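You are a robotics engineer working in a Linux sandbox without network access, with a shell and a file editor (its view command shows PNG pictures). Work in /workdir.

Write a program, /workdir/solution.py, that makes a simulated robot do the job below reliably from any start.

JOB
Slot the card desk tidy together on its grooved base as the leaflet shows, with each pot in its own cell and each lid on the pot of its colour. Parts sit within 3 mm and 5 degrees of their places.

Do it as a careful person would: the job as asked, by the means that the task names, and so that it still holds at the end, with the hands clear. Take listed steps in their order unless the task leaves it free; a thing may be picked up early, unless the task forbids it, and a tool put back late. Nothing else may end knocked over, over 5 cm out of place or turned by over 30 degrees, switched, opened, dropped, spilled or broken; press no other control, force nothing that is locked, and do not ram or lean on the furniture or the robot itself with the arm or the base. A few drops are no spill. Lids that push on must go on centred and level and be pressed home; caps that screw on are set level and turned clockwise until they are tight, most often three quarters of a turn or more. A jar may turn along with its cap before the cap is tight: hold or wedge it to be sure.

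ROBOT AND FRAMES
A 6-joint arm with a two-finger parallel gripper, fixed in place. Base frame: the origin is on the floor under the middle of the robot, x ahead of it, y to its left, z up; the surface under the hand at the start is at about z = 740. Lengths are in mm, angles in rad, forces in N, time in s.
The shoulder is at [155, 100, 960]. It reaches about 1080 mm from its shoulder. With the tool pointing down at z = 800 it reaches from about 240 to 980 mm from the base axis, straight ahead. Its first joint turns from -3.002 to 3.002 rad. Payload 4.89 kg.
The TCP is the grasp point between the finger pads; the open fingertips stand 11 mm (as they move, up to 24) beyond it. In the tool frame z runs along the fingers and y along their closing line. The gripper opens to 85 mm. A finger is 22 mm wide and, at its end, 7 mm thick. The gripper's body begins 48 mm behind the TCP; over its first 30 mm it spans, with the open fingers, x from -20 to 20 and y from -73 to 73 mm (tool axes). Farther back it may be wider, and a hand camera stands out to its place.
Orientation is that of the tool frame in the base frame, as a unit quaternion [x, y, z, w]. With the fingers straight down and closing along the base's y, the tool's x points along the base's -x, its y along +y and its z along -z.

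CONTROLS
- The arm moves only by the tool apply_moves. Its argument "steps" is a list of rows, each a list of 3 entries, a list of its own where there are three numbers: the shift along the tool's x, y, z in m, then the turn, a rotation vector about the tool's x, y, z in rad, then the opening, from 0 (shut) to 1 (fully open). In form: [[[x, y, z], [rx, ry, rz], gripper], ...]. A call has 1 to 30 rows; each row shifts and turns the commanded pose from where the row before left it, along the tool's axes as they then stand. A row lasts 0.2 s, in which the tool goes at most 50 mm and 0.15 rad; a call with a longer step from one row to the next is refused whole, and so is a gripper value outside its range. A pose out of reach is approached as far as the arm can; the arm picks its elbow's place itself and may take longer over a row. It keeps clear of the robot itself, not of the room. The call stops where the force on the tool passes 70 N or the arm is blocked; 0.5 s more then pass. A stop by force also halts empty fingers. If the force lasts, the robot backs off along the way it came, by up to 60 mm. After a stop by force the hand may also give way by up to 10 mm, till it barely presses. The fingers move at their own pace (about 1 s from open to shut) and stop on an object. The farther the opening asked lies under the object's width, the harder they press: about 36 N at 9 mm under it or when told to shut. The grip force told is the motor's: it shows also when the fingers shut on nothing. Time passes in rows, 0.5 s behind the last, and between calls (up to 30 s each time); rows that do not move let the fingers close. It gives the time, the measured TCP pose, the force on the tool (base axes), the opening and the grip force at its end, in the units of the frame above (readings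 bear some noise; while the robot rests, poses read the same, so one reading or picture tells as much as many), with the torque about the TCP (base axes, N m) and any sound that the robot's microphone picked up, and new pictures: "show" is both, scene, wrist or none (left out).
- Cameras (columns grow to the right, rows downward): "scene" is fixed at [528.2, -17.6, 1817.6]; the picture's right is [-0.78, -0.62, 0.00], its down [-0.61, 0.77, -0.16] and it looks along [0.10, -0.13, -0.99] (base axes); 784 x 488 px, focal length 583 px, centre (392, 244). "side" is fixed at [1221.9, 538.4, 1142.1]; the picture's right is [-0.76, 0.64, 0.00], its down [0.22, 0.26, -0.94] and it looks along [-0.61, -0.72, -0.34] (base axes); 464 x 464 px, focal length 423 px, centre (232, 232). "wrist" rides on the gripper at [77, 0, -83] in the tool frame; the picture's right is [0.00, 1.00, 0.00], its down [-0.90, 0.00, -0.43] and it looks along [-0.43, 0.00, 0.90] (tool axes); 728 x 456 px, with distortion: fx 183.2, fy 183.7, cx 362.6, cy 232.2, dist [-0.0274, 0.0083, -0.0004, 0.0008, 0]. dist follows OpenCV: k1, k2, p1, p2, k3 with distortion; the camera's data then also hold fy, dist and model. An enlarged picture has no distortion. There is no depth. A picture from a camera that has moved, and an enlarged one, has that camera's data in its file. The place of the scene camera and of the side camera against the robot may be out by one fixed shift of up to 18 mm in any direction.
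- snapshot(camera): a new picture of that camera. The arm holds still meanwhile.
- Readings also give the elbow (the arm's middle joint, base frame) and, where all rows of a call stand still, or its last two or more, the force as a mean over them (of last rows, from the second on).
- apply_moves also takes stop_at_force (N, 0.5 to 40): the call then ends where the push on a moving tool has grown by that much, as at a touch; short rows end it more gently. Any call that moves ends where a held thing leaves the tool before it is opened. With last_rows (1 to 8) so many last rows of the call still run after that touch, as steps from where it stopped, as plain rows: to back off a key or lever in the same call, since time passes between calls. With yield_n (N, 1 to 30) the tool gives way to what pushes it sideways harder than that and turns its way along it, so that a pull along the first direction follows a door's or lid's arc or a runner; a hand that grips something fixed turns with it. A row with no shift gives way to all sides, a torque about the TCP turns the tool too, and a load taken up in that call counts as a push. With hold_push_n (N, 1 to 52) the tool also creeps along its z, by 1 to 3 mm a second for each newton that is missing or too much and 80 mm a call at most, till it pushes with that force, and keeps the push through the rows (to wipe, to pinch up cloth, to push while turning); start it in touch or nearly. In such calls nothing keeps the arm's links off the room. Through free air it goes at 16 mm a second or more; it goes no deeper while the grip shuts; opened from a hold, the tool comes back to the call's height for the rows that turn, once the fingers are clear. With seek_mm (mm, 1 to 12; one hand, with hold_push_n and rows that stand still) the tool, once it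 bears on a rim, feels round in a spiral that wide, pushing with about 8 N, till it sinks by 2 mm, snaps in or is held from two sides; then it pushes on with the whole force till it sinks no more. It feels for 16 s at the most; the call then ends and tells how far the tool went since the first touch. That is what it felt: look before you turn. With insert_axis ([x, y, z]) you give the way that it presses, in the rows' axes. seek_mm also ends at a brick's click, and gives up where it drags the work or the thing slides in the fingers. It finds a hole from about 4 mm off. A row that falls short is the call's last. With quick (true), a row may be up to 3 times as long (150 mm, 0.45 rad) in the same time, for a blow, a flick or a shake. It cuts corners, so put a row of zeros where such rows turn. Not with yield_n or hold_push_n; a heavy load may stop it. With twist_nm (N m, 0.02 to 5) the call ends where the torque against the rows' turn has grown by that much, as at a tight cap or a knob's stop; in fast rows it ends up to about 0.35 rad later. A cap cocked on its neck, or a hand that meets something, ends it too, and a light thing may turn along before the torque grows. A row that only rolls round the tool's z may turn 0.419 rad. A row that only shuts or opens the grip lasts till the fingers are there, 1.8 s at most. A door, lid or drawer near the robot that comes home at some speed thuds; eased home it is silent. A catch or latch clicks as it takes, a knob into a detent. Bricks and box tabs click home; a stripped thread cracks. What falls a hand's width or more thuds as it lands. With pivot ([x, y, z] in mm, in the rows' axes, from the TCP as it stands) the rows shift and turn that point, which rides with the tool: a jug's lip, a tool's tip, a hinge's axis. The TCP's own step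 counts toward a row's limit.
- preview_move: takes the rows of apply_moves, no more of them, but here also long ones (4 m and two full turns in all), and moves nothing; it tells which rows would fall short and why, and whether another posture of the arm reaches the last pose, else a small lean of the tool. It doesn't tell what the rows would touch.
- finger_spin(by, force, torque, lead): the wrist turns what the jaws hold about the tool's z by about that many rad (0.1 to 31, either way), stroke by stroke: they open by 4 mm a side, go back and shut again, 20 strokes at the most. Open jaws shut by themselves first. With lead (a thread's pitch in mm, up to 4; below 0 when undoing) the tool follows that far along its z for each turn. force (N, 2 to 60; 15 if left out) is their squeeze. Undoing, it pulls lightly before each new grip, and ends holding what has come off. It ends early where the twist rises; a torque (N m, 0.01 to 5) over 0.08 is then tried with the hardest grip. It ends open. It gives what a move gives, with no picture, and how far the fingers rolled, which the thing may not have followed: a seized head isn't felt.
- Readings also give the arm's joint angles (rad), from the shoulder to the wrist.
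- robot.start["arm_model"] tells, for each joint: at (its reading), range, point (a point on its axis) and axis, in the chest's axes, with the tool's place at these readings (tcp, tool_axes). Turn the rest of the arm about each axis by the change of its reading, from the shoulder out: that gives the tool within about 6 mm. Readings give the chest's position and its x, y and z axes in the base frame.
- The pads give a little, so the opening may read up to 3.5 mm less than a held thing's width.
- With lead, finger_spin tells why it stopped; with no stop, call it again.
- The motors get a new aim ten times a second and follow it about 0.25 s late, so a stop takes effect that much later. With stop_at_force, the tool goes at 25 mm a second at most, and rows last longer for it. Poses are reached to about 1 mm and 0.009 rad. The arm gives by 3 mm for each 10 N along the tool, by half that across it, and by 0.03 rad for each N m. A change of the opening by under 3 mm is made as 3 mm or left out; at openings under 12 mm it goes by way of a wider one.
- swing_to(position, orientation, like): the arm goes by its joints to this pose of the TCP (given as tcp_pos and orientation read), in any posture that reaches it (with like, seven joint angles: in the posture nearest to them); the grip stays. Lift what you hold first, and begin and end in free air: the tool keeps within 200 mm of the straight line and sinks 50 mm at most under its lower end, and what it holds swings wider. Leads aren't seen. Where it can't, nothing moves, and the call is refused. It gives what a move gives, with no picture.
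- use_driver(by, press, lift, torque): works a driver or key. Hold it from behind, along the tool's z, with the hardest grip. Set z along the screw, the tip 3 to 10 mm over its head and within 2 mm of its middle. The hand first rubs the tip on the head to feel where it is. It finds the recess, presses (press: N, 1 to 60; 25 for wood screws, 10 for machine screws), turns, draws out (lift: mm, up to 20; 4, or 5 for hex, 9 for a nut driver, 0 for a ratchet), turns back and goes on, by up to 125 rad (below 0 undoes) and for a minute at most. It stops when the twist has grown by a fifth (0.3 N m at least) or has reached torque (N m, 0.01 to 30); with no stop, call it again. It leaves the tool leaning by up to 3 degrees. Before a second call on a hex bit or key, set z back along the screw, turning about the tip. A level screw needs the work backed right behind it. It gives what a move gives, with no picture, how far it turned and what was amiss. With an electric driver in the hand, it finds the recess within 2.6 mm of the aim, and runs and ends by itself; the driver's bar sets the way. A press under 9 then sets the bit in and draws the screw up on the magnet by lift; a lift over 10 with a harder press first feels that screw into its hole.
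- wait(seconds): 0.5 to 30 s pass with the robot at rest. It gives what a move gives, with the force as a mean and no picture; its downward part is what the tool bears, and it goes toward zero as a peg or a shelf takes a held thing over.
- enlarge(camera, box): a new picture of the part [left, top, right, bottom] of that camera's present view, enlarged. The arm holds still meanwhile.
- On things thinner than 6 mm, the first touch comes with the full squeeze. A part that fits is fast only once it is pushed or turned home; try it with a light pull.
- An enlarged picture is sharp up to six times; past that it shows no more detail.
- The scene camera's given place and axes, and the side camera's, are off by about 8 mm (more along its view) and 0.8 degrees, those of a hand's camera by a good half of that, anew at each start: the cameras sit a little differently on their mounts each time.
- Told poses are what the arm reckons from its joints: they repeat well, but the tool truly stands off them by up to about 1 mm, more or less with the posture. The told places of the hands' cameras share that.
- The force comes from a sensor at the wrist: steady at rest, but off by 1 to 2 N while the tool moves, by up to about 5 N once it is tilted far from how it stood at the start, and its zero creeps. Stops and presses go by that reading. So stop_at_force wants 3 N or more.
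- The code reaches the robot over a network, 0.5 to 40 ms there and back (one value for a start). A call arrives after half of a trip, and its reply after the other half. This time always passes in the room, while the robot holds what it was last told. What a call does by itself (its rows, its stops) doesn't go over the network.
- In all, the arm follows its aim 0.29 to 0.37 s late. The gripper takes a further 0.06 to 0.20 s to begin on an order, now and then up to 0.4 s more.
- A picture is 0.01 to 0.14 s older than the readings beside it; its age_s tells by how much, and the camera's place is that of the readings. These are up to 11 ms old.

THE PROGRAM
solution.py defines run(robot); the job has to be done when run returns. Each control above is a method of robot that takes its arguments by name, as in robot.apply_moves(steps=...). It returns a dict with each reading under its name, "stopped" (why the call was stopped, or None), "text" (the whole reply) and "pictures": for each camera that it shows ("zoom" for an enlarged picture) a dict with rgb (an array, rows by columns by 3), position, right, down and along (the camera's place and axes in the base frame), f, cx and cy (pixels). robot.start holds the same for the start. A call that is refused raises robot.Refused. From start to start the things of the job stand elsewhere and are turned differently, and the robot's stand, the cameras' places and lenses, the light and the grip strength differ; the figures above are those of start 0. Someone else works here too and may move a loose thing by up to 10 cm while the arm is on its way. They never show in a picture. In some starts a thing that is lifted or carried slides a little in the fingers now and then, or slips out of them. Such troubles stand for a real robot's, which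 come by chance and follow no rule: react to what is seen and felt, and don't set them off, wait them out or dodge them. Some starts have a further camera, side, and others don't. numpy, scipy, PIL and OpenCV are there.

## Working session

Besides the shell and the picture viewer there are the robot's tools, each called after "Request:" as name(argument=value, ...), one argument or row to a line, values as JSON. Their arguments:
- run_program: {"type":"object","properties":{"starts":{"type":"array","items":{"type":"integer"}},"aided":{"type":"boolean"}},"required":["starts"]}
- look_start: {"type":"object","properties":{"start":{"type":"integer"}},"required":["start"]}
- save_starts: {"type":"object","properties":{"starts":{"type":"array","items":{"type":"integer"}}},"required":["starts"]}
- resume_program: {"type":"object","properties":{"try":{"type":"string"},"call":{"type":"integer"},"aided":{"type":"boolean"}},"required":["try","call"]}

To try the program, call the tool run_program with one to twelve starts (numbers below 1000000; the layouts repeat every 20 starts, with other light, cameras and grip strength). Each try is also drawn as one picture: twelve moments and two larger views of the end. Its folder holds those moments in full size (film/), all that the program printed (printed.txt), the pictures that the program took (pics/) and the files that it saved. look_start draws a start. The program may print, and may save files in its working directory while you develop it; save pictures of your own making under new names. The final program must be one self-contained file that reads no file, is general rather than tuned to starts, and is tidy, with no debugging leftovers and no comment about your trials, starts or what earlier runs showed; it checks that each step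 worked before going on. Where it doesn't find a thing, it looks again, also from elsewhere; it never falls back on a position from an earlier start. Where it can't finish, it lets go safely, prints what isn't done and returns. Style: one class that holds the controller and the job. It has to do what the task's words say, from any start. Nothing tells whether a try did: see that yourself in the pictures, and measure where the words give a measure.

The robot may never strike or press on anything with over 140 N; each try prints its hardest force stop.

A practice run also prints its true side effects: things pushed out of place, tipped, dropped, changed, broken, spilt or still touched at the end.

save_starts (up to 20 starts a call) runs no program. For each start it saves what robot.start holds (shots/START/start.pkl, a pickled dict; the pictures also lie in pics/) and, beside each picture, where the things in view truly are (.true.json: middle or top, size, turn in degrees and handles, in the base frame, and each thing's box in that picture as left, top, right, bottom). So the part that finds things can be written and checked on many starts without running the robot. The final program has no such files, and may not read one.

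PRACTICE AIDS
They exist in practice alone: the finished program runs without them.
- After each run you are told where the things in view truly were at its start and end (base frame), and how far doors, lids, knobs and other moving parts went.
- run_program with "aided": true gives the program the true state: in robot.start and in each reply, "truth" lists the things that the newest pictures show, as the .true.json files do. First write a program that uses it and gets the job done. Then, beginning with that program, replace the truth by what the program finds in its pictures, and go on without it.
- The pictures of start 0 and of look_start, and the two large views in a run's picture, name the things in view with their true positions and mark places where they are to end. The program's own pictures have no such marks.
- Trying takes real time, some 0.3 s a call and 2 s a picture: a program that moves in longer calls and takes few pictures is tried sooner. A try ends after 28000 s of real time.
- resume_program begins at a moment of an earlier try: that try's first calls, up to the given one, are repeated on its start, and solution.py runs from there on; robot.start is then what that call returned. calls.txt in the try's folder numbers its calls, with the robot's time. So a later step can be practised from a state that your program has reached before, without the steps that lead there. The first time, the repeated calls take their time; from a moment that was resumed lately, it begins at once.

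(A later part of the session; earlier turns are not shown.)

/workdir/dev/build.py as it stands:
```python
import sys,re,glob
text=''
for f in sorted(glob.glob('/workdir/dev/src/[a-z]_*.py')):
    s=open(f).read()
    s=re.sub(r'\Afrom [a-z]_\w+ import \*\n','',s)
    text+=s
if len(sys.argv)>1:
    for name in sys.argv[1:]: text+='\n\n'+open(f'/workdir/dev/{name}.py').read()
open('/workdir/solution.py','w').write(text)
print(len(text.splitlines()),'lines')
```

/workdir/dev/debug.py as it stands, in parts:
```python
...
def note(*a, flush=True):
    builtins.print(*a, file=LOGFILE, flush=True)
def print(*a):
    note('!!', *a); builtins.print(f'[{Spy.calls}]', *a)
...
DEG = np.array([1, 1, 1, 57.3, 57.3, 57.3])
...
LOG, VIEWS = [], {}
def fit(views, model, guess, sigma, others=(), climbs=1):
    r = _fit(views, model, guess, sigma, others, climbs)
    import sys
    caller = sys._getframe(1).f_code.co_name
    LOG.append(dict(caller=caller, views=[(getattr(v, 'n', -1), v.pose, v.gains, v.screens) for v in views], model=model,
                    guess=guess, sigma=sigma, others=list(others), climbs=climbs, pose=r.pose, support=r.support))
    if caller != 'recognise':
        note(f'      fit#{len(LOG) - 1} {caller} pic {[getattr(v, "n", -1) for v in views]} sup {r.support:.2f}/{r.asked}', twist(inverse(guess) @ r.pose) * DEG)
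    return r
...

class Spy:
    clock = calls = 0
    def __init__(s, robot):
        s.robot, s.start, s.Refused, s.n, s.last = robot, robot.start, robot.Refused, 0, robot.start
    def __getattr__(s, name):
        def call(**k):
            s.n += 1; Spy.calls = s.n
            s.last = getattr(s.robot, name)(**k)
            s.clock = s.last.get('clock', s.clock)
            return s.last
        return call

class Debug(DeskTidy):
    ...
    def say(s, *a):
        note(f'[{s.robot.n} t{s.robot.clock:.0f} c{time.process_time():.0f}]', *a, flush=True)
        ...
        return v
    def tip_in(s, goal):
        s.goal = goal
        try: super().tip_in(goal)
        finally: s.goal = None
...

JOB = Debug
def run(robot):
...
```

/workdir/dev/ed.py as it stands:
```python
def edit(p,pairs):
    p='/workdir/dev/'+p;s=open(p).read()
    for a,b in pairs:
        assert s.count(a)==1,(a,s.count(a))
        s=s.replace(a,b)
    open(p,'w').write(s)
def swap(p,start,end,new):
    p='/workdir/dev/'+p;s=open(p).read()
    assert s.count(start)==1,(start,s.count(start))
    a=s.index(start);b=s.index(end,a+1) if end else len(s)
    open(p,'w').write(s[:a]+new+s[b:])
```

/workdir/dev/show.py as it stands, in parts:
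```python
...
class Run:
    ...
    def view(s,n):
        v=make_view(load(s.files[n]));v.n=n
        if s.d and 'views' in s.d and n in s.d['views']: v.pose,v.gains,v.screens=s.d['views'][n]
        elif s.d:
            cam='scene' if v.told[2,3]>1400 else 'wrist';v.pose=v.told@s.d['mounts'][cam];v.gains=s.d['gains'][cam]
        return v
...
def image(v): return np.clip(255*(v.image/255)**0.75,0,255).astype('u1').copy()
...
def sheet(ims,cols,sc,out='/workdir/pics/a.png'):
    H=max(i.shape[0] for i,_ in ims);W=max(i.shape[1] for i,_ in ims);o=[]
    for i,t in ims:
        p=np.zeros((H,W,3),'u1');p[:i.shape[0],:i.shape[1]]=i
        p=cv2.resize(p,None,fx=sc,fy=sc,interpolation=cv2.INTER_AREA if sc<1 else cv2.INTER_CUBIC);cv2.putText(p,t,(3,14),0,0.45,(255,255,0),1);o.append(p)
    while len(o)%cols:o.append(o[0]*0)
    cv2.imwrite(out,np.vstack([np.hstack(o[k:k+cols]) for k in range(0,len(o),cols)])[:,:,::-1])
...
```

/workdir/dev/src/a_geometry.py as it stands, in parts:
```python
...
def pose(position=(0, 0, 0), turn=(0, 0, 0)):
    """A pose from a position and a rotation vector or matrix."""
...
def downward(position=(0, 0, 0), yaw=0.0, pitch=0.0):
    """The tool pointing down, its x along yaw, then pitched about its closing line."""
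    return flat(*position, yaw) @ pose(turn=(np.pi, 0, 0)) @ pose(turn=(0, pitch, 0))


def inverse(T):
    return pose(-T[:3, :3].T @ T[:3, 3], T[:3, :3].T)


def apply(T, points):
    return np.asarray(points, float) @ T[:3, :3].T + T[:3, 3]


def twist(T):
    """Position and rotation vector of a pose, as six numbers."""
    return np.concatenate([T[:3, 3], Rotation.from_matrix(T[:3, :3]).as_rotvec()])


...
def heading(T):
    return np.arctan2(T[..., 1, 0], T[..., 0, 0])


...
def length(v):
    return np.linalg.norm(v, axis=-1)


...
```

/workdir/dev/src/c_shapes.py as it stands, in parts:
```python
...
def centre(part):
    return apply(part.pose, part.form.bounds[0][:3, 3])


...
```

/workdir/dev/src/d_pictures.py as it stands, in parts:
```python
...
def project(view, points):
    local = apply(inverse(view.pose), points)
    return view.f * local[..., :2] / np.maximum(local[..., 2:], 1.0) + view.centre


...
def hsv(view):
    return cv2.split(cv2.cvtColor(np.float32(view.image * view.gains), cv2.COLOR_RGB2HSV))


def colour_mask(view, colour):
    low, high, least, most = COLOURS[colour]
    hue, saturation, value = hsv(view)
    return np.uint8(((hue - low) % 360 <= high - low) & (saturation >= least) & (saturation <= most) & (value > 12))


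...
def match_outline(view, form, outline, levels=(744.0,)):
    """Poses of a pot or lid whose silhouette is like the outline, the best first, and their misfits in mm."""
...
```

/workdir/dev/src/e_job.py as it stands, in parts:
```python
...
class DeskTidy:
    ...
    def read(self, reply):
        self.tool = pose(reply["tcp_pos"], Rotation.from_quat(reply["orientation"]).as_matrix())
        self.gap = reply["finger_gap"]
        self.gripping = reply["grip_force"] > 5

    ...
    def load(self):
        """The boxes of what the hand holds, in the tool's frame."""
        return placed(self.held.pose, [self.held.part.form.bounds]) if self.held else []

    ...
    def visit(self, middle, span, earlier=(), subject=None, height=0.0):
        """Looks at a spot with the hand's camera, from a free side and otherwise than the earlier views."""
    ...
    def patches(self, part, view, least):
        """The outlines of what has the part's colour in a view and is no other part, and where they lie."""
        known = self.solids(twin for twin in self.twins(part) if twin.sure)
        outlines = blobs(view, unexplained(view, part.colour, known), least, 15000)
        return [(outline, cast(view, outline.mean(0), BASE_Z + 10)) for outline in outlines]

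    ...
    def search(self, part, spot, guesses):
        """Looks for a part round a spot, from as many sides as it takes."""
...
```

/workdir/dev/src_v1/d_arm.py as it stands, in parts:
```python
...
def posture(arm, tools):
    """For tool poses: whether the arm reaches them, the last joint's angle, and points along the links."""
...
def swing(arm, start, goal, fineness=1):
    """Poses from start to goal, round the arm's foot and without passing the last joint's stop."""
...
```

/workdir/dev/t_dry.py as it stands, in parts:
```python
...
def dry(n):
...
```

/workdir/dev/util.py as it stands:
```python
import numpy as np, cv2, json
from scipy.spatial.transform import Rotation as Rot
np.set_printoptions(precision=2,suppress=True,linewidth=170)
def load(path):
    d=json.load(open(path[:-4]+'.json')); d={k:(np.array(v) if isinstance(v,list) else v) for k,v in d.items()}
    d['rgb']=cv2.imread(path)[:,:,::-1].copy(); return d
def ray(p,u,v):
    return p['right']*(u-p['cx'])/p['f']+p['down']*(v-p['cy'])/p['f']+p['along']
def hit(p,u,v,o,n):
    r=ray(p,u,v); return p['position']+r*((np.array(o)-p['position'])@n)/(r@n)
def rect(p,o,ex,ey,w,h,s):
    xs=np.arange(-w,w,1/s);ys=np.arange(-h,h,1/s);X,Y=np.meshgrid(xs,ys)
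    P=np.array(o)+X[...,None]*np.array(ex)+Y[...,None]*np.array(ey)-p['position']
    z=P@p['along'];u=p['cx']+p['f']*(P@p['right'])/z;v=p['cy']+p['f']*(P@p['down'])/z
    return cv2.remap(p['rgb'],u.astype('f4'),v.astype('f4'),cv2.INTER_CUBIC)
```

```bash
cd /workdir; cat > /tmp/e3.py <<'E'
import sys; sys.path.insert(0,'dev')
from ed import *
swap('debug.py','    def tip_in(s, goal):','JOB = Debug','''    def tip_in(s, goal, butt):
        s.goal = goal
        try: super().tip_in(goal, butt)
        finally: s.goal = None
    def push_in(s, goal):
        s.goal = goal
        try: super().push_in(goal)
        finally: s.goal = None
    def choose_grip(s, part):
        s.say('CHOOSE', part.name, 'at', centre(part), 'up', part.pose[2, :3], 'yaw', round(np.degrees(heading(part.pose))))
        g = super().choose_grip(part)
        s.say('  grip w', g.width, g.pose[:3, 3], 'z', g.pose[:3, 2], 'x', g.pose[:3, 0], 'tilt', round(np.degrees(np.arccos(-(part.pose @ g.pose)[2, 2]))))
        return g
    def grasp(s, tool, grip):
        try: super().grasp(tool, grip)
        finally: s.say('  grasp', twist(inverse(tool) @ s.tool) * DEG, 'gap', s.gap, s.robot.last['grip_force'], 'F', s.robot.last['force'])
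    def check_hold(s, view):
        before = s.held.pose
        super().check_hold(view)
        s.say('  hold change (tool axes)', twist(s.held.pose @ inverse(before)) * DEG)
    def forget(s, part):
        super().forget(part)
        s.say('  FORGET', part.name, part.spot, s.robot.last['stopped'] or '', s.robot.last.get('sound', ''))
    def park(s):
        s.say('PARK')
        super().park()
    def calibrate(s):
        super().calibrate()
        s.say('mount', twist(s.mounts['wrist']) * DEG, 'base', twist(s.base) * DEG, 'gains', s.gains)
    def judge(s, part):
        r = super().judge(part)
        if part.error < 25:
            m = part.form.bounds[0]
            e = min((twist(inverse(s.base @ part.place @ m) @ part.pose @ t @ m) for t in part.form.turns), key=lambda e: length(e[3:]))
            s.say('JUDGE', part.name, part.seated, e * DEG, 'base', twist(s.base)[[0, 1, 5]] * DEG[[0, 1, 5]])
        return r

''')
edit('debug.py',[("    caller = sys._getframe(1).f_code.co_name\n","    caller = sys._getframe(1).f_code.co_name\n    if caller == 'refit': caller = sys._getframe(2).f_code.co_name\n"),
("    if caller != 'recognise':","    if caller not in ('recognise', 'hunt'):"),
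("class Spy:",'''_hunt = hunt
def hunt(views, form, colour, *a):
    r = _hunt(views, form, colour, *a)
    if r.merit:
        k = max(i for i, e in enumerate(LOG) if e['pose'] is r.pose)
        note(f'      hunt#{k} pics {[v.n for v in views]} {colour} {form.kind} merit {r.merit:.2f} sup {r.support:.2f}/{r.asked} at', apply(r.pose, form.bounds[0][:3, 3]), 'up', r.pose[2, :3])
    else: note(f'      hunt pics {[v.n for v in views]} nothing')
    return r

class Spy:''')])
E
python3 /tmp/e3.py; python3 dev/build.py debug
```

```text
1639 lines
```

Request:
run_program(
  starts=[1,3,5,6,16,17],
)

```text
start 1: the program ran to its end; ended at 1806 s after 1125 calls; force stops 0; side effects: none; picture: runs/016_start1/film.png
truly, at the start (base frame, mm): grooved base middle [482.0, -495.0, 749.0], turned 176.0 degrees; long card wall middle [722.0, -527.0, 775.0], turned 180.0 degrees; long card wall middle [722.0, -561.0, 775.0], turned 180.0 degrees; long card wall middle [722.0, -595.0, 775.0], turned 180.0 degrees; short card wall middle [722.0, -391.0, 770.0], turned 180.0 degrees; short card wall middle [722.0, -425.0, 770.0], turned 180.0 degrees; short card wall middle [722.0, -459.0, 770.0], turned 180.0 degrees; short card wall middle [722.0, -493.0, 770.0], turned 180.0 degrees; teal card pot middle [392.0, -335.0, 786.0], turned -148.0 degrees; orange card pot middle [290.0, -381.0, 788.0], turned 78.0 degrees; blue card pot middle [220.0, -493.0, 778.0], turned -179.0 degrees; blue card lid middle [26.0, -367.0, 759.0], turned 118.0 degrees; red card pot middle [172.0, -689.0, 769.0], turned 61.0 degrees; red card lid middle [75.0, -563.0, 762.0], turned -121.0 degrees; yellow card pot middle [534.0, -354.0, 769.0], turned 28.0 degrees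; yellow card lid middle [202.0, -300.0, 753.0], turned 122.0 degrees
truly, at the end (base frame, mm): grooved base middle [480.0, -496.0, 749.0], turned 176.0 degrees; long card wall middle [477.0, -546.0, 774.0], turned 176.0 degrees; long card wall middle [481.0, -496.0, 774.0], turned 176.0 degrees; long card wall middle [485.0, -447.0, 774.0], turned -4.0 degrees; short card wall middle [556.0, -503.0, 779.0], turned -94.0 degrees; short card wall middle [506.0, -499.0, 779.0], turned -94.0 degrees; short card wall middle [456.0, -495.0, 779.0], turned -94.0 degrees; short card wall middle [406.0, -491.0, 779.0], turned -94.0 degrees; teal card pot middle [529.0, -525.0, 804.0], turned -5.0 degrees; orange card pot middle [479.0, -522.0, 797.0], turned 176.0 degrees; blue card pot middle [429.0, -518.0, 787.0], turned -95.0 degrees; blue card lid middle [26.0, -367.0, 759.0], turned 118.0 degrees; red card pot middle [532.0, -475.0, 787.0], turned -5.0 degrees; red card lid middle [532.0, -475.0, 823.0], turned -95.0 degrees; yellow card pot middle [483.0, -472.0, 787.0], turned -4.0 degrees; yellow card lid middle [483.0, -473.0, 823.0], turned 176.0 degrees
[139] front long wall: it slipped out of the fingers
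[452] yellow lid: it sits 7.3 mm off its place
[559] yellow lid: it does not go in
[584] red lid: its place is not seen clearly
[647] blue lid: it is not in sight
[689] blue lid: it is not in sight
[734] blue lid: it is not in sight
[776] blue lid: it is not in sight
[821] blue lid: it is not in sight
[863] blue lid: it is not in sight
[908] blue lid: it is not in sight
[950] blue lid: it is not in sight
[995] blue lid: it is not in sight
[1037] blue lid: it is not in sight
[1082] blue lid: it is not in sight
[1124] blue lid: it is not in sight
[1124] gave up on the blue lid
[1125] Not in place: blue lid

start 3: the program ran to its end; ended at 736 s after 425 calls; force stops 0; side effects: none; picture: runs/016_start3/film.png
truly, at the start (base frame, mm): grooved base middle [643.0, -117.0, 749.0], turned -138.0 degrees; long card wall middle [841.0, 20.0, 775.0], turned -138.0 degrees; long card wall middle [863.0, -5.0, 775.0], turned -138.0 degrees; long card wall middle [886.0, -31.0, 775.0], turned -138.0 degrees; short card wall middle [750.0, 121.0, 770.0], turned -138.0 degrees; short card wall middle [773.0, 96.0, 770.0], turned -138.0 degrees; short card wall middle [795.0, 71.0, 770.0], turned -138.0 degrees; short card wall middle [818.0, 45.0, 770.0], turned -138.0 degrees; teal card pot middle [373.0, -325.0, 795.0], turned -19.0 degrees; orange card pot middle [708.0, -276.0, 779.0], turned -50.0 degrees; blue card pot middle [469.0, -299.0, 778.0], turned -134.0 degrees; blue card lid middle [480.0, -193.0, 762.0], turned 88.0 degrees; red card pot middle [346.0, -470.0, 775.0], turned 154.0 degrees; red card lid middle [576.0, 11.0, 753.0], turned 141.0 degrees; yellow card pot middle [588.0, -531.0, 769.0], turned -88.0 degrees; yellow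 card lid middle [342.0, -218.0, 754.0], turned -88.0 degrees
truly, at the end (base frame, mm): grooved base middle [641.0, -120.0, 749.0], turned -138.0 degrees; long card wall middle [674.0, -158.0, 774.0], turned -138.0 degrees; long card wall middle [641.0, -120.0, 774.0], turned -138.0 degrees; long card wall middle [608.0, -83.0, 774.0], turned -138.0 degrees; short card wall middle [697.0, -70.0, 779.0], turned -48.0 degrees; short card wall middle [659.0, -104.0, 779.0], turned 132.0 degrees; short card wall middle [622.0, -137.0, 779.0], turned 132.0 degrees; short card wall middle [585.0, -170.0, 779.0], turned 132.0 degrees; teal card pot middle [695.0, -106.0, 804.0], turned 132.0 degrees; orange card pot middle [657.0, -139.0, 797.0], turned 132.0 degrees; blue card pot middle [620.0, -172.0, 787.0], turned -46.0 degrees; blue card lid middle [620.0, -172.0, 823.0], turned -46.0 degrees; red card pot middle [661.0, -70.0, 787.0], turned 132.0 degrees; red card lid middle [661.0, -69.0, 823.0], turned 42.0 degrees; yellow card pot middle [625.0, -102.0, 787.0], turned -48.0 degrees; yellow card lid middle [625.0, -102.0, 823.0], turned 42.0 degrees
[425] The desk tidy is complete.

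start 5: the program ran to its end; ended at 779 s after 434 calls; force stops 0; side effects: none; picture: runs/016_start5/film.png
truly, at the start (base frame, mm): grooved base middle [730.0, -129.0, 749.0], turned -140.0 degrees; long card wall middle [962.0, 6.0, 775.0], turned -139.0 degrees; long card wall middle [984.0, -20.0, 775.0], turned -139.0 degrees; long card wall middle [1006.0, -45.0, 775.0], turned -139.0 degrees; short card wall middle [873.0, 109.0, 770.0], turned -139.0 degrees; short card wall middle [895.0, 83.0, 770.0], turned -139.0 degrees; short card wall middle [917.0, 58.0, 770.0], turned -139.0 degrees; short card wall middle [940.0, 32.0, 770.0], turned -139.0 degrees; teal card pot middle [320.0, -456.0, 786.0], turned 167.0 degrees; orange card pot middle [740.0, -521.0, 779.0], turned -80.0 degrees; blue card pot middle [575.0, -335.0, 778.0], turned -134.0 degrees; blue card lid middle [407.0, -430.0, 762.0], turned 71.0 degrees; red card pot middle [529.0, -535.0, 778.0], turned 133.0 degrees; red card lid middle [483.0, -186.0, 753.0], turned 76.0 degrees; yellow card pot middle [412.0, -251.0, 769.0], turned 60.0 degrees; yellow card lid middle [515.0, -439.0, 762.0], turned -57.0 degrees
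truly, at the end (base frame, mm): grooved base middle [728.0, -131.0, 749.0], turned -140.0 degrees; long card wall middle [760.0, -169.0, 774.0], turned -140.0 degrees; long card wall middle [728.0, -130.0, 774.0], turned -140.0 degrees; long card wall middle [696.0, -92.0, 774.0], turned -140.0 degrees; short card wall middle [785.0, -82.0, 779.0], turned -50.0 degrees; short card wall middle [747.0, -114.0, 779.0], turned -50.0 degrees; short card wall middle [709.0, -146.0, 779.0], turned 130.0 degrees; short card wall middle [670.0, -178.0, 779.0], turned 130.0 degrees; teal card pot middle [781.0, -117.0, 804.0], turned -50.0 degrees; orange card pot middle [744.0, -148.0, 797.0], turned 130.0 degrees; blue card pot middle [705.0, -182.0, 787.0], turned -50.0 degrees; blue card lid middle [705.0, -182.0, 823.0], turned -140.0 degrees; red card pot middle [750.0, -79.0, 787.0], turned -50.0 degrees; red card lid middle [750.0, -79.0, 823.0], turned -50.0 degrees; yellow card pot middle [712.0, -111.0, 787.0], turned 40.0 degrees; yellow card lid middle [712.0, -111.0, 823.0], turned -140.0 degrees
[380] red lid: it sits 9.1 mm off its place
[434] The desk tidy is complete.

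start 6: the program ran to its end; ended at 1435 s after 743 calls; force stops 0; side effects: none; picture: runs/016_start6/film.png
truly, at the start (base frame, mm): grooved base middle [782.0, -121.0, 749.0], turned -130.0 degrees; long card wall middle [985.0, 30.0, 775.0], turned -131.0 degrees; long card wall middle [1011.0, 8.0, 775.0], turned -131.0 degrees; long card wall middle [1037.0, -15.0, 775.0], turned -131.0 degrees; short card wall middle [883.0, 119.0, 770.0], turned -131.0 degrees; short card wall middle [908.0, 97.0, 770.0], turned -131.0 degrees; short card wall middle [934.0, 74.0, 770.0], turned -131.0 degrees; short card wall middle [960.0, 52.0, 770.0], turned -131.0 degrees; teal card pot middle [511.0, -426.0, 795.0], turned 27.0 degrees; orange card pot middle [512.0, -155.0, 779.0], turned 70.0 degrees; blue card pot middle [610.0, -299.0, 778.0], turned -134.0 degrees; blue card lid middle [533.0, -327.0, 762.0], turned 180.0 degrees; red card pot middle [703.0, -458.0, 769.0], turned -178.0 degrees; red card lid middle [430.0, -231.0, 753.0], turned 9.0 degrees; yellow card pot middle [697.0, -259.0, 778.0], turned -174.0 degrees; yellow card lid middle [371.0, -279.0, 753.0], turned 144.0 degrees
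truly, at the end (base frame, mm): grooved base middle [783.0, -123.0, 749.0], turned -131.0 degrees; long card wall middle [821.0, -156.0, 774.0], turned -131.0 degrees; long card wall middle [783.0, -123.0, 774.0], turned -131.0 degrees; long card wall middle [745.0, -90.0, 774.0], turned 49.0 degrees; short card wall middle [800.0, -104.0, 779.0], turned 139.0 degrees; short card wall middle [734.0, -180.0, 779.0], turned -41.0 degrees; short card wall middle [767.0, -142.0, 779.0], turned -41.0 degrees; short card wall middle [833.0, -66.0, 779.0], turned 139.0 degrees; teal card pot middle [835.0, -101.0, 804.0], turned -41.0 degrees; orange card pot middle [803.0, -139.0, 797.0], turned -131.0 degrees; blue card pot middle [770.0, -177.0, 787.0], turned -131.0 degrees; blue card lid middle [770.0, -177.0, 823.0], turned -41.0 degrees; red card pot middle [798.0, -69.0, 787.0], turned 139.0 degrees; red card lid middle [798.0, -70.0, 823.0], turned 139.0 degrees; yellow card pot middle [765.0, -107.0, 787.0], turned -131.0 degrees; yellow card lid middle [765.0, -107.0, 823.0], turned -131.0 degrees
[53] back long wall: it slipped out of the fingers
[121] front long wall: it slipped out of the fingers
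[139] front long wall: it slipped out of the fingers
[170] front long wall: it needs another hold
[216] front long wall: it sits 10.5 mm off its place
[226] front long wall: it slipped out of the fingers
[263] short wall 1: it is no longer where it was
[299] short wall 2: it is no longer where it was
[333] short wall 3: it is no longer where it was
[362] short wall 3: it needs another hold
[394] short wall 4: it is no longer where it was
[412] short wall 4: it slipped out of the fingers
[490] teal pot: it slipped out of the fingers
[631] yellow lid: it sits 4.0 mm off its place
[706] blue lid: it sits 7.5 mm off its place
[743] The desk tidy is complete.

start 16: the program ran to its end; ended at 870 s after 499 calls; force stops 0; side effects: none; picture: runs/016_start16/film.png
truly, at the start (base frame, mm): grooved base middle [672.0, -119.0, 749.0], turned -146.0 degrees; long card wall middle [887.0, 3.0, 775.0], turned -142.0 degrees; long card wall middle [908.0, -23.0, 775.0], turned -142.0 degrees; long card wall middle [929.0, -50.0, 775.0], turned -142.0 degrees; short card wall middle [803.0, 110.0, 770.0], turned -142.0 degrees; short card wall middle [824.0, 83.0, 770.0], turned -142.0 degrees; short card wall middle [845.0, 57.0, 770.0], turned -142.0 degrees; short card wall middle [866.0, 30.0, 770.0], turned -142.0 degrees; teal card pot middle [514.0, -594.0, 763.0], turned -65.0 degrees; orange card pot middle [826.0, -155.0, 779.0], turned -30.0 degrees; blue card pot middle [504.0, -335.0, 778.0], turned -134.0 degrees; blue card lid middle [225.0, -372.0, 753.0], turned -26.0 degrees; red card pot middle [574.0, -250.0, 778.0], turned 52.0 degrees; red card lid middle [415.0, -191.0, 753.0], turned 122.0 degrees; yellow card pot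 middle [627.0, -531.0, 769.0], turned -155.0 degrees; yellow card lid middle [540.0, -402.0, 762.0], turned -118.0 degrees
truly, at the end (base frame, mm): grooved base middle [673.0, -117.0, 749.0], turned -146.0 degrees; long card wall middle [701.0, -159.0, 774.0], turned -146.0 degrees; long card wall middle [673.0, -117.0, 774.0], turned -146.0 degrees; long card wall middle [646.0, -76.0, 774.0], turned -146.0 degrees; short card wall middle [736.0, -75.0, 779.0], turned -56.0 degrees; short card wall middle [694.0, -103.0, 779.0], turned -56.0 degrees; short card wall middle [653.0, -131.0, 779.0], turned -56.0 degrees; short card wall middle [611.0, -159.0, 779.0], turned -57.0 degrees; teal card pot middle [729.0, -110.0, 804.0], turned 34.0 degrees; orange card pot middle [688.0, -139.0, 797.0], turned 124.0 degrees; blue card pot middle [646.0, -167.0, 787.0], turned 33.0 degrees; blue card lid middle [647.0, -167.0, 823.0], turned 123.0 degrees; red card pot middle [701.0, -69.0, 787.0], turned -57.0 degrees; red card lid middle [701.0, -69.0, 823.0], turned 33.0 degrees; yellow card pot middle [660.0, -96.0, 787.0], turned 123.0 degrees; yellow card lid middle [660.0, -97.0, 823.0], turned 123.0 degrees
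[290] teal pot: it needs another hold
[499] The desk tidy is complete.

start 17: the program ran to its end; ended at 807 s after 456 calls; force stops 0; side effects: none; picture: runs/016_start17/film.png
truly, at the start (base frame, mm): grooved base middle [720.0, -176.0, 749.0], turned -137.0 degrees; long card wall middle [939.0, -24.0, 775.0], turned -137.0 degrees; long card wall middle [962.0, -49.0, 775.0], turned -137.0 degrees; long card wall middle [986.0, -73.0, 775.0], turned -137.0 degrees; short card wall middle [845.0, 75.0, 770.0], turned -137.0 degrees; short card wall middle [869.0, 50.0, 770.0], turned -137.0 degrees; short card wall middle [892.0, 25.0, 770.0], turned -137.0 degrees; short card wall middle [916.0, 1.0, 770.0], turned -137.0 degrees; teal card pot middle [345.0, -320.0, 763.0], turned 42.0 degrees; orange card pot middle [483.0, -178.0, 779.0], turned -104.0 degrees; blue card pot middle [561.0, -384.0, 778.0], turned -135.0 degrees; blue card lid middle [375.0, -255.0, 753.0], turned 103.0 degrees; red card pot middle [326.0, -376.0, 769.0], turned -29.0 degrees; red card lid middle [358.0, -569.0, 753.0], turned -170.0 degrees; yellow card pot middle [905.0, -208.0, 769.0], turned -155.0 degrees; yellow card lid middle [634.0, -344.0, 762.0], turned -14.0 degrees
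truly, at the end (base frame, mm): grooved base middle [717.0, -178.0, 749.0], turned -137.0 degrees; long card wall middle [751.0, -215.0, 774.0], turned -137.0 degrees; long card wall middle [718.0, -178.0, 774.0], turned -137.0 degrees; long card wall middle [684.0, -141.0, 774.0], turned -137.0 degrees; short card wall middle [773.0, -128.0, 779.0], turned -47.0 degrees; short card wall middle [736.0, -161.0, 779.0], turned 132.0 degrees; short card wall middle [699.0, -195.0, 779.0], turned 132.0 degrees; short card wall middle [662.0, -229.0, 779.0], turned 132.0 degrees; teal card pot middle [772.0, -163.0, 804.0], turned -48.0 degrees; orange card pot middle [734.0, -197.0, 797.0], turned 42.0 degrees; blue card pot middle [698.0, -231.0, 787.0], turned -48.0 degrees; blue card lid middle [697.0, -231.0, 823.0], turned 42.0 degrees; red card pot middle [738.0, -126.0, 787.0], turned 42.0 degrees; red card lid middle [737.0, -126.0, 823.0], turned 132.0 degrees; yellow card pot middle [700.0, -159.0, 787.0], turned -137.0 degrees; yellow card lid middle [700.0, -159.0, 823.0], turned 43.0 degrees
[244] teal pot: the fingers missed it
[271] teal pot: it needs another hold
[456] The desk tidy is complete.
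```

```bash
cd /workdir; cp -r dev/src dev/src_v2; grep -h END runs/016_start*/log.txt; grep -n "blue lid" runs/016_start1/log.txt | head -12; grep -h "JUDGE" runs/016_start{3,5,16,17}/log.txt | cut -c1-110 | awk '{$1="";$2="";$3="";print}' | sed 's/base.*//' | sort -s -k2,3 | column -c 200
```

```text
[1125 t1806 c132] END real 1385 base [ 480.55 -496.23  758.      0.      0.    175.66]
[499 t870 c84] END real 771 base [ 672.81 -117.91  758.     -0.     -0.   -146.56]
[456 t807 c81] END real 709 base [ 716.15 -178.64  758.     -0.     -0.   -137.82]
[425 t736 c50] END real 648 base [ 640.28 -120.11  758.     -0.     -0.   -138.31]
[434 t779 c48] END real 681 base [ 726.97 -130.07  758.     -0.     -0.   -140.29]
[743 t1435 c534] END real 1567 base [ 783.33 -123.79  758.     -0.     -0.   -130.53]
12:      recognise pic 17 blue lid merit 0.00 at [ 217.33 -502.31  767.4 ] tilt 27
33:      hunt#59 pics [61, 65, 67, 71] blue lid merit 0.15 sup 0.29/124 at [ 411.02 -737.17  824.33] up [0.28 0.68 0.68]
531:      hunt#252 pics [629, 633, 637, 639] blue lid merit 0.27 sup 0.40/437 at [ 305.59 -694.48  800.73] up [-0.99 -0.01 -0.14]
532:!! blue lid: it is not in sight
533:      hunt#267 pics [653, 655, 657, 659] blue lid merit 0.26 sup 0.31/517 at [ 914.52 -569.89  775.44] up [ 0.12 -0.66 -0.74]
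534:!! blue lid: it is not in sight
535:      hunt#278 pics [716, 720, 724, 726] blue lid merit 0.30 sup 0.74/105 at [ 428.92 -515.95  822.61] up [ 0.03 -0.04  1.  ]
536:!! blue lid: it is not in sight
537:      hunt#305 pics [740, 742, 744, 746] blue lid merit 0.29 sup 0.36/430 at [ 897.89 -568.94  774.86] up [ 0.4  -0.54 -0.74]
538:!! blue lid: it is not in sight
539:      hunt#325 pics [803, 807, 811, 813] blue lid merit 0.34 sup 0.59/598 at [ 325.65 -691.24  795.95] up [-0.01  0.87 -0.49]
540:!! blue lid: it is not in sightbash: column: command not found
```

View /workdir/runs/016_start6/film.png

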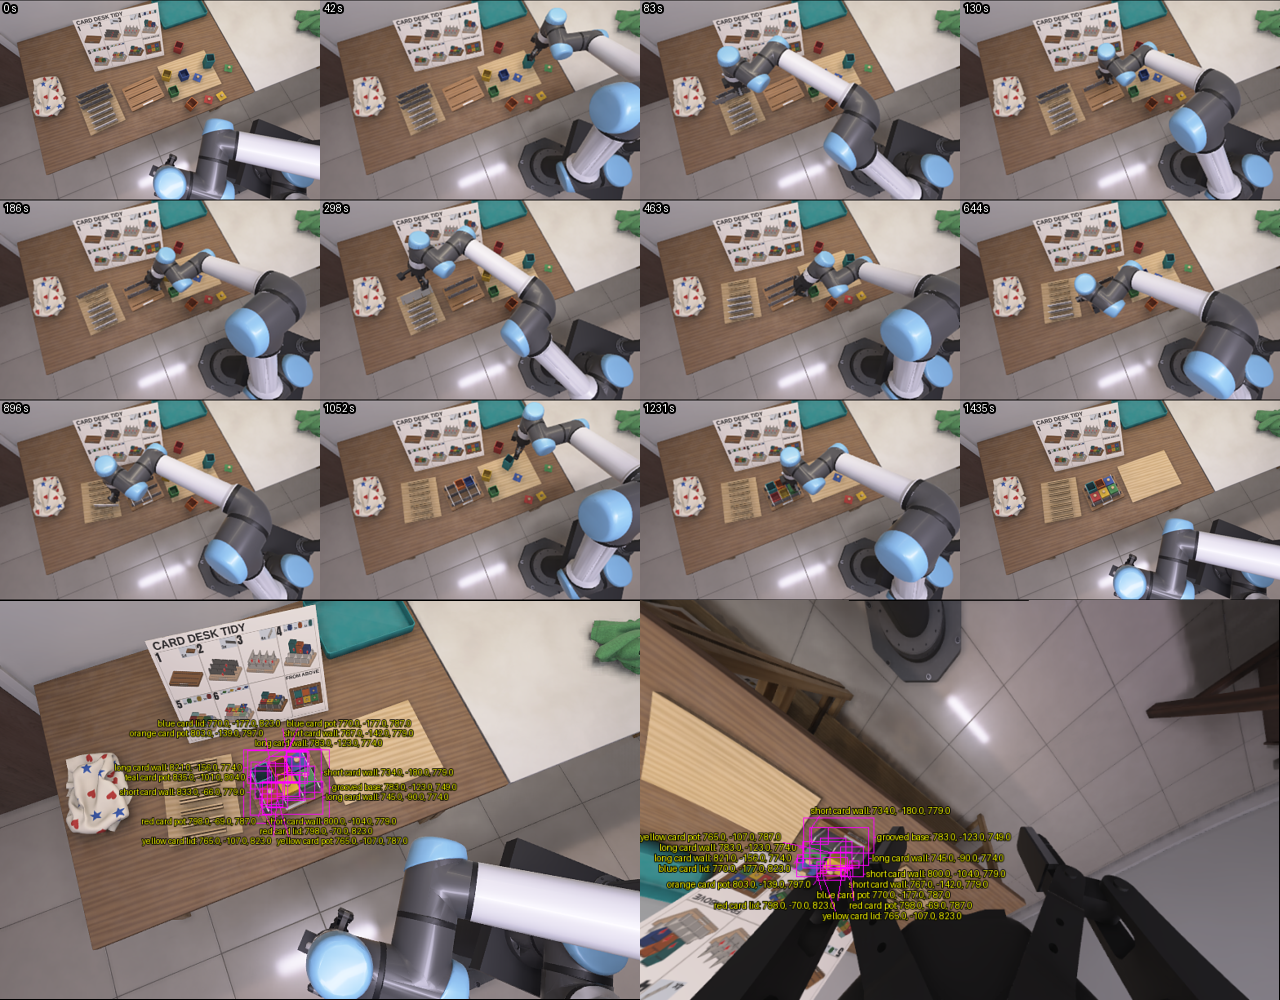

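```bash
cd /workdir; sed -n 1,45p runs/016_start1/log.txt | cut -c1-170; cat > /tmp/s.py <<'E'
import sys;sys.path[:0]=['/workdir/dev']
from show import *
R=Run('16_1')
ns=[n for n in sorted(R.files) if R.view(n).told[2,3]>1400][:60]
print(ns)
ims=[]
for n in ns[4:7]+ns[-1:]:
    v=R.view(n);im=image(v);im[colour_mask(v,'blue')>0]=(255,0,255);p=project(v,np.array([26,-367,759.]));cv2.circle(im,tuple(map(int,p)),14,(0,255,0),1);ims.append((im,str(n)))
sheet(ims,2,0.8)
E
python3 /tmp/s.py
```

```text
      fit#0 calibrate pic [2] sup 1.00/618 [ 0.97  0.06  2.43 -0.11  0.15  0.55]
      fit#1 calibrate pic [4] sup 0.98/609 [ 6.19 -9.17  2.14 -0.43  0.08  0.51]
      fit#2 calibrate pic [6] sup 0.99/616 [10.23  5.24  2.28  0.2   0.09  0.55]
      fit#3 calibrate pic [8] sup 0.98/615 [15.82 -1.91  2.65  0.12  0.03  0.53]
      fit#4 calibrate pic [10] sup 0.99/607 [14.39 -5.86  2.3  -0.13  0.03  0.51]
      fit#5 calibrate pic [12] sup 0.99/609 [4.41 4.55 2.39 0.17 0.15 0.55]
[12 t26 c6] mount [ -1.52  -1.95 -11.77   0.14   0.06  -0.3 ] base [ 482.38 -495.48  757.9     0.      0.    175.85] gains {'wrist': array([0.94, 1.02, 1.05]), 'scene': a
      fit#6 find_walls pic [14] sup 0.93/676 [ 0.13  1.76 -0.29  0.04  0.09  0.08]
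      recognise pic 17 green pot merit 0.00 at [ 316.21 -572.33  773.  ] tilt 0
      recognise pic 17 green lid merit 0.82 at [ 321.88 -589.84  761.09] tilt 0
      recognise pic 17 blue pot merit 1.23 at [ 220.2  -493.45  777.3 ] tilt 0
      recognise pic 17 blue lid merit 0.00 at [ 217.33 -502.31  767.4 ] tilt 27
      recognise pic 20 orange pot merit 1.22 at [ 290.38 -381.25  787.68] tilt 0
      recognise pic 23 teal pot merit 1.26 at [ 391.76 -335.35  785.68] tilt 0
      recognise pic 26 red pot merit 0.00 at [  82.32 -547.73  777.84] tilt 15
      recognise pic 26 red lid merit 0.76 at [  75.54 -562.5   762.75] tilt 1
      recognise pic 26 green pot merit 1.25 at [  92.18 -487.34  777.57] tilt 0
      recognise pic 26 green lid merit 0.00 at [  84.74 -501.6   767.4 ] tilt 27
      recognise pic 29 yellow pot merit 1.24 at [ 533.9  -353.95  768.94] tilt 0
      recognise pic 29 yellow lid merit 0.00 at [ 536.65 -358.07  767.4 ] tilt 27
      recognise pic 32 red pot merit 1.24 at [ 172.31 -688.82  768.74] tilt 0
      recognise pic 32 red lid merit 0.00 at [ 173.02 -693.67  767.4 ] tilt 27
      recognise pic 35 yellow pot merit 0.00 at [ 206.02 -287.62  773.  ] tilt 0
      recognise pic 35 yellow lid merit 1.10 at [ 202.51 -299.65  753.72] tilt 0
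      recognise pic 51 teal pot merit 1.04 at [ 391.86 -335.28  785.84] tilt 0
      recognise pic 53 red pot merit 0.00 at [ 286.21 -418.56  773.  ] tilt 0
      recognise pic 53 red lid merit 0.00 at [ 281.61 -429.96  763.18] tilt 15
      recognise pic 55 orange pot merit 0.00 at [ 367.26 -468.11  775.83] tilt 105
      recognise pic 55 orange pot merit 0.95 at [ 290.21 -381.27  788.05] tilt 1
      recognise pic 57 orange pot merit 0.00 at [ 354.01 -492.15  783.  ] tilt 0
      recognise pic 61 orange pot merit 0.00 at [ 446.69 -591.93  783.  ] tilt 0
      recognise pic 65 orange pot merit 0.00 at [ 360.39 -536.68  775.83] tilt 75
      hunt#59 pics [61, 65, 67, 71] blue lid merit 0.15 sup 0.29/124 at [ 411.02 -737.17  824.33] up [0.28 0.68 0.68]
      recognise pic 75 green pot merit 0.00 at [ 346.86 -582.12  773.  ] tilt 0
      recognise pic 75 green lid merit 0.65 at [ 317.9  -588.41  758.98] tilt 0
[79 t119 c14] CHOOSE back long wall at [ 722.3  -527.24  775.  ] up [0. 0. 1.] yaw -180
[79 t119 c17]   grip w 3.0 [50.    0.   40.93] z [ 0. -0. -1.] x [1. 0. 0.] tilt 0
      fit#66 measure pic [83] sup 0.94/117 [ 0.01  0.01  0.04 -0.03  0.12 -0.07]
      fit#67 measure pic [83] sup 0.97/117 [-0.03  0.01  0.08 -0.03  0.16 -0.07]
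[87 t138 c17]   grasp [-0.09 -0.13 -0.03  0.15 -0.34  0.24] gap 2.8 27.7 F [0.0, 0.5, 0.1]
      fit#68 check_hold pic [92] sup 0.74/89 [ 0.02 -0.14  0.01 -0.03 -0.   -0.11]
[92 t147 c17]   hold change (tool axes) [ 0.02 -0.14  0.01 -0.03 -0.   -0.11]
      fit#69 socket pic [92] sup 0.96/312 [ 0.4   0.19  0.64  0.04  0.11 -0.06]
[93 t148 c17]      in goal [-4.17  0.09 44.43  0.26  6.21 -0.15] F [-0.5, -0.2, -0.6] gap 2.8 
[94 t150 c17]     {'stop_at_force': 6} in goal [-4.37  0.25 22.22  0.26  6.1  -0.15] F [-0.5, -0.1, 0.0] gap 2.8 
[15, 18, 21, 24, 27, 30, 33, 36, 38, 604, 606, 648, 650, 690, 693, 735, 737, 777, 780, 822, 824, 864, 867, 909, 911, 951, 954, 996, 998, 1038, 1041, 1083, 1085]
```

View /workdir/pics/a.png

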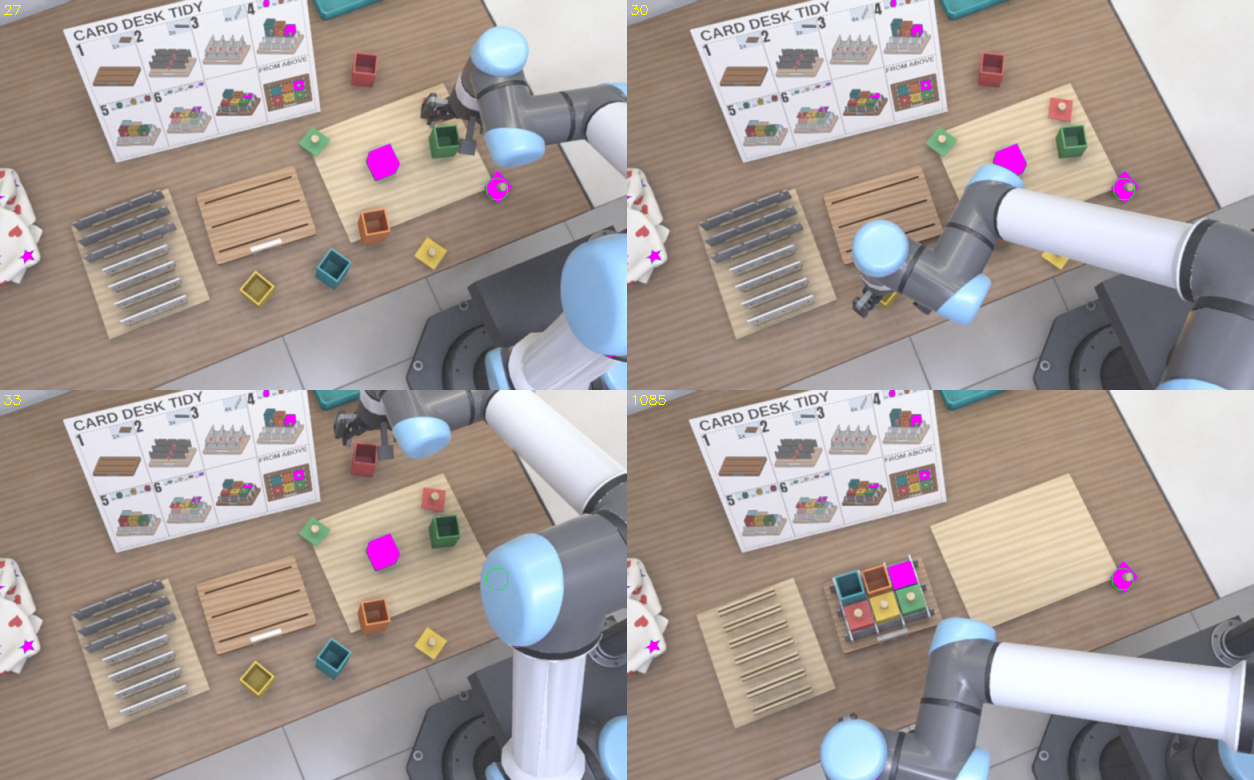

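```bash
cd /workdir; cat > /tmp/s.py <<'E'
import sys;sys.path[:0]=['/workdir/dev']
from show import *
from t_dry import *
R=Run('16_1');j=dry(1);j.base,j.rack,j.leaflet=(R.d[k] for k in('base','rack','leaflet'))
p=j.parts[-1];p.pose=None;p.sure=False
for n in (36,38,1085):
    v=R.view(n)
    print(n,[(s.round(),round(match_outline(v,p.form,o)[1][0],1)) for o,s in j.patches(p,v,300)])
try: j.visit(np.array([26,-367,768.]),100)
except Setback as e: print(e)
E
python3 /tmp/s.py; sed -n 36,48p runs/016_start1/calls.txt
```

```text
36 []
38 [(array([  24., -369.,  768.]), np.float64(1.5))]
1085 [(array([  28., -370.,  768.]), np.float64(2.0)), (array([ 424., -531.,  768.]), np.float64(0.8))]
36 49.4 s enlarge
37 53.3 s apply_moves
38 53.3 s enlarge
39 57.0 s apply_moves
40 60.7 s apply_moves
41 60.8 s enlarge
42 64.3 s apply_moves
43 64.3 s enlarge
44 65.9 s apply_moves
45 65.9 s enlarge
46 69.5 s apply_moves
47 69.5 s enlarge
48 71.0 s apply_moves
```

```bash
cd /workdir; cat > /tmp/s.py <<'E'
import sys;sys.path[:0]=['/workdir/dev']
from show import *
R=Run('16_1');ims=[]
for n in (41,43):
    v=R.view(n);im=image(v);ims.append((im.copy(),str(n)));im[colour_mask(v,'blue')>0]=(255,0,255);p=project(v,np.array([26,-367,759.]));cv2.circle(im,tuple(map(int,p)),14,(0,255,0),1);ims.append((im,str(n)))
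    h,s,val=hsv(v);x,y=map(int,p);print([ (round(float(h[y+a,x+b])),round(float(s[y+a,x+b]),2)) for a,b in ((-20,0),(20,0),(0,20),(0,-20))])
sheet(ims,2,0.7)
E
python3 /tmp/s.py
```

```text
Traceback (most recent call last):
  File "/tmp/s.py", line 6, in <module>
    h,s,val=hsv(v);x,y=map(int,p);print([ (round(float(h[y+a,x+b])),round(float(s[y+a,x+b]),2)) for a,b in ((-20,0),(20,0),(0,20),(0,-20))])
                                                       ~^^^^^^^^^
IndexError: index -278280 is out of bounds for axis 0 with size 453
```

View /workdir/pics/a.png

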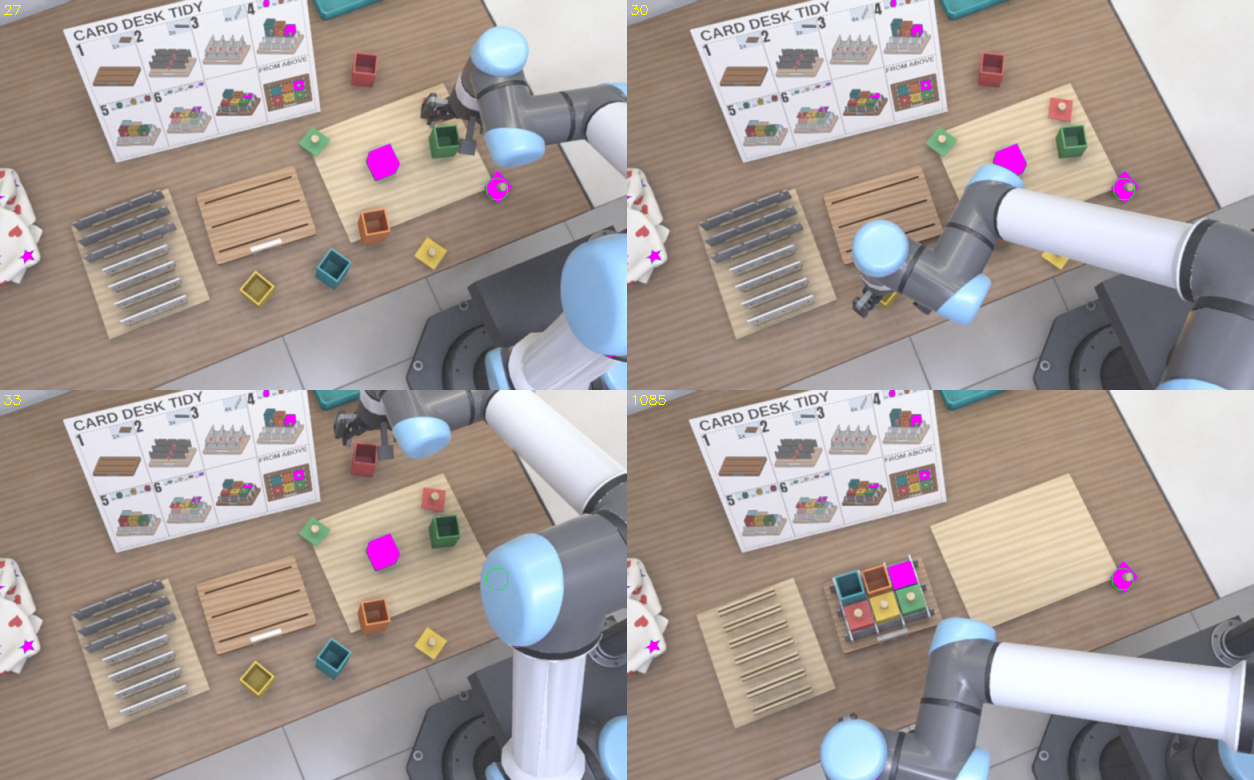

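```bash
cd /workdir; cat > dev/exp3.py <<'E'
def restore(robot, run, start):
    now = robot.start
    robot.start = pickle.load(open(f'/workdir/shots/{start}/start.pkl', 'rb'))
    s = Debug(Spy(robot)); s.read(now)
    d = pickle.load(open(f'/workdir/runs/{run}_start{start}/log.pkl', 'rb'))
    s.mounts, s.gains, s.base, s.rack, s.leaflet = (d[k] for k in ('mounts', 'gains', 'base', 'rack', 'leaflet'))
    return s
def run(robot):
    s = restore(robot, '016', 1)
    old = s.move
    def move(poses, gap=None, **g):
        r = old(poses, gap, **g)
        print('goal', poses[-1][:3, 3], poses[-1][:3, 2], poses[-1][:3, 0], 'roll', posture(s.arm, np.array(poses)).roll, 'at', s.tool[:3, 3], s.robot.last['text'][:900])
        return r
    s.move = move
    try: s.visit(np.array([24, -369, 768.]), 100)
    except Setback as e: print(e)
E
python3 dev/build.py debug exp3
```

```text
1658 lines
```

Request:
resume_program(
  try="016_start1",
  call=38,
)

```text
start 1: the program ran to its end; ended at 57 s after 1 calls; force stops 0; side effects: none; picture: runs/017_start1/film.png
truly, at the start (base frame, mm): grooved base middle [482.0, -495.0, 749.0], turned 176.0 degrees; long card wall middle [722.0, -527.0, 775.0], turned 180.0 degrees; long card wall middle [722.0, -561.0, 775.0], turned 180.0 degrees; long card wall middle [722.0, -595.0, 775.0], turned 180.0 degrees; short card wall middle [722.0, -391.0, 770.0], turned 180.0 degrees; short card wall middle [722.0, -425.0, 770.0], turned 180.0 degrees; short card wall middle [722.0, -459.0, 770.0], turned 180.0 degrees; short card wall middle [722.0, -493.0, 770.0], turned 180.0 degrees; teal card pot middle [392.0, -335.0, 786.0], turned -148.0 degrees; orange card pot middle [290.0, -381.0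, 788.0], turned 78.0 degrees; blue card pot middle [220.0, -493.0, 778.0], turned -179.0 degrees; blue card lid middle [26.0, -367.0, 759.0], turned 118.0 degrees; red card pot middle [172.0, -689.0, 769.0], turned 61.0 degrees; red card lid middle [75.0, -563.0, 762.0], turned -121.0 degrees; yellow card pot middle [534.0, -354.0, 769.0], turned 28.0 degrees; yellow card lid middle [202.0, -300.0, 753.0], turned 122.0 degrees
truly, at the end (base frame, mm): grooved base middle [482.0, -495.0, 749.0], turned 176.0 degrees; long card wall middle [722.0, -527.0, 775.0], turned 180.0 degrees; long card wall middle [722.0, -561.0, 775.0], turned 180.0 degrees; long card wall middle [722.0, -595.0, 775.0], turned 180.0 degrees; short card wall middle [722.0, -391.0, 770.0], turned 180.0 degrees; short card wall middle [722.0, -425.0, 770.0], turned 180.0 degrees; short card wall middle [722.0, -459.0, 770.0], turned 180.0 degrees; short card wall middle [722.0, -493.0, 770.0], turned 180.0 degrees; teal card pot middle [392.0, -335.0, 786.0], turned -148.0 degrees; orange card pot middle [290.0, -381.0, 788.0], turned 78.0 degrees; blue card pot middle [220.0, -493.0, 778.0], turned -179.0 degrees; blue card lid middle [26.0, -367.0, 759.0], turned 118.0 degrees; red card pot middle [172.0, -689.0, 769.0], turned 61.0 degrees; red card lid middle [75.0, -563.0, 762.0], turned -121.0 degrees; yellow card pot middle [534.0, -354.0, 769.0], turned 28.0 degrees; yellow card lid middle [202.0, -300.0, 753.0], turned 122.0 degrees
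[1] goal [  24.   -358.11  869.  ] [ 0. -0. -1.] [0. 1. 0.] roll [-0.59 -0.59 -0.58 -0.57 -0.57 -0.56 -0.55 -0.55 -0.54 -0.53 -0.52 -0.52 -0.51 -0.5  -0.49 -0.48 -0.48] at [  88.9 -386.8  882. ] clock: 57.1
tcp_pos: [88.9, -386.8, 882.0]
orientation: [0.627, 0.779, 0.005, 0.002]
force: [-0.2, -0.1, -0.1]
ft_torque: [0.03, -0.02, -0.01]
finger_gap: 85.2
grip_force: 0.1
joint angles: [-1.854, -0.068, 0.0, 2.361, 2.286, 1.564, -0.499]
elbow: [75.0, 25.9, 1383.9]
out of reach, approached as far as the arm can: row 15 (row 15: the arm would meet the robot's body; short by 34.0 mm and 0.105 rad)
joints allow a turn about the tool's z of: [3.491, -2.443]
chest position: [0.1, -0.1, 959.8]
chest axes: [[1.0, -0.0001, 0.0], [0.0001, 1.0, 0.0], [0.0, 0.0, 1.0]]
[1] the arm did not get to where it was sent
```

```bash
cd /workdir; python3 - <<'E'
s=open('dev/exp3.py').read()
open('dev/resume.py','w').write(s[:s.index('def run(')])
open('dev/exp3.py','w').write('''def run(robot):
    s = restore(robot, '016', 1)
    def preview(poses):
        steps = [twist(inverse(A) @ B) for A, B in zip([s.tool] + poses, poses)]
        return s.robot.preview_move(steps=[[(t[:3] / 1000).tolist(), t[3:].tolist(), 1.0] for t in steps])
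    import json
    print({k: v for k, v in robot.start.items() if k not in ('pictures', 'arm_model', 'text')}.keys(), robot.start['arm_model'].keys())
    for p in ((24, -358, 869), (300, -358, 869)):
        g = downward(p, np.pi / 2)
        r = preview(swing(s.arm, s.tool, g)); print({k: v for k, v in r.items() if k != 'pictures'})
    for yaw, pitch in ((90, 0), (0, 0), (180, 0), (-45, 0), (90, 20), (90, -20)):
        for z in (869, 775):
            out = []
            for x in (24, -60):
                ys = list(range(-560, -259, 20))
                g = downward((x, -600, 950), np.radians(yaw), np.radians(pitch))
                way = swing(s.arm, s.tool, g, 0.3)
                r = preview(way + [downward((x, y, z), np.radians(yaw), np.radians(pitch)) for y in ys])
                import re
                m = re.search(r'row[s]? (\\d+)', r['text'])
                out.append((ys[int(m.group(1)) - len(way) - 1] if m and int(m.group(1)) > len(way) else r['text'][:80]))
            print(yaw, pitch, z, out)
''')
E
python3 dev/build.py debug resume exp3
```

```text
1672 lines
```

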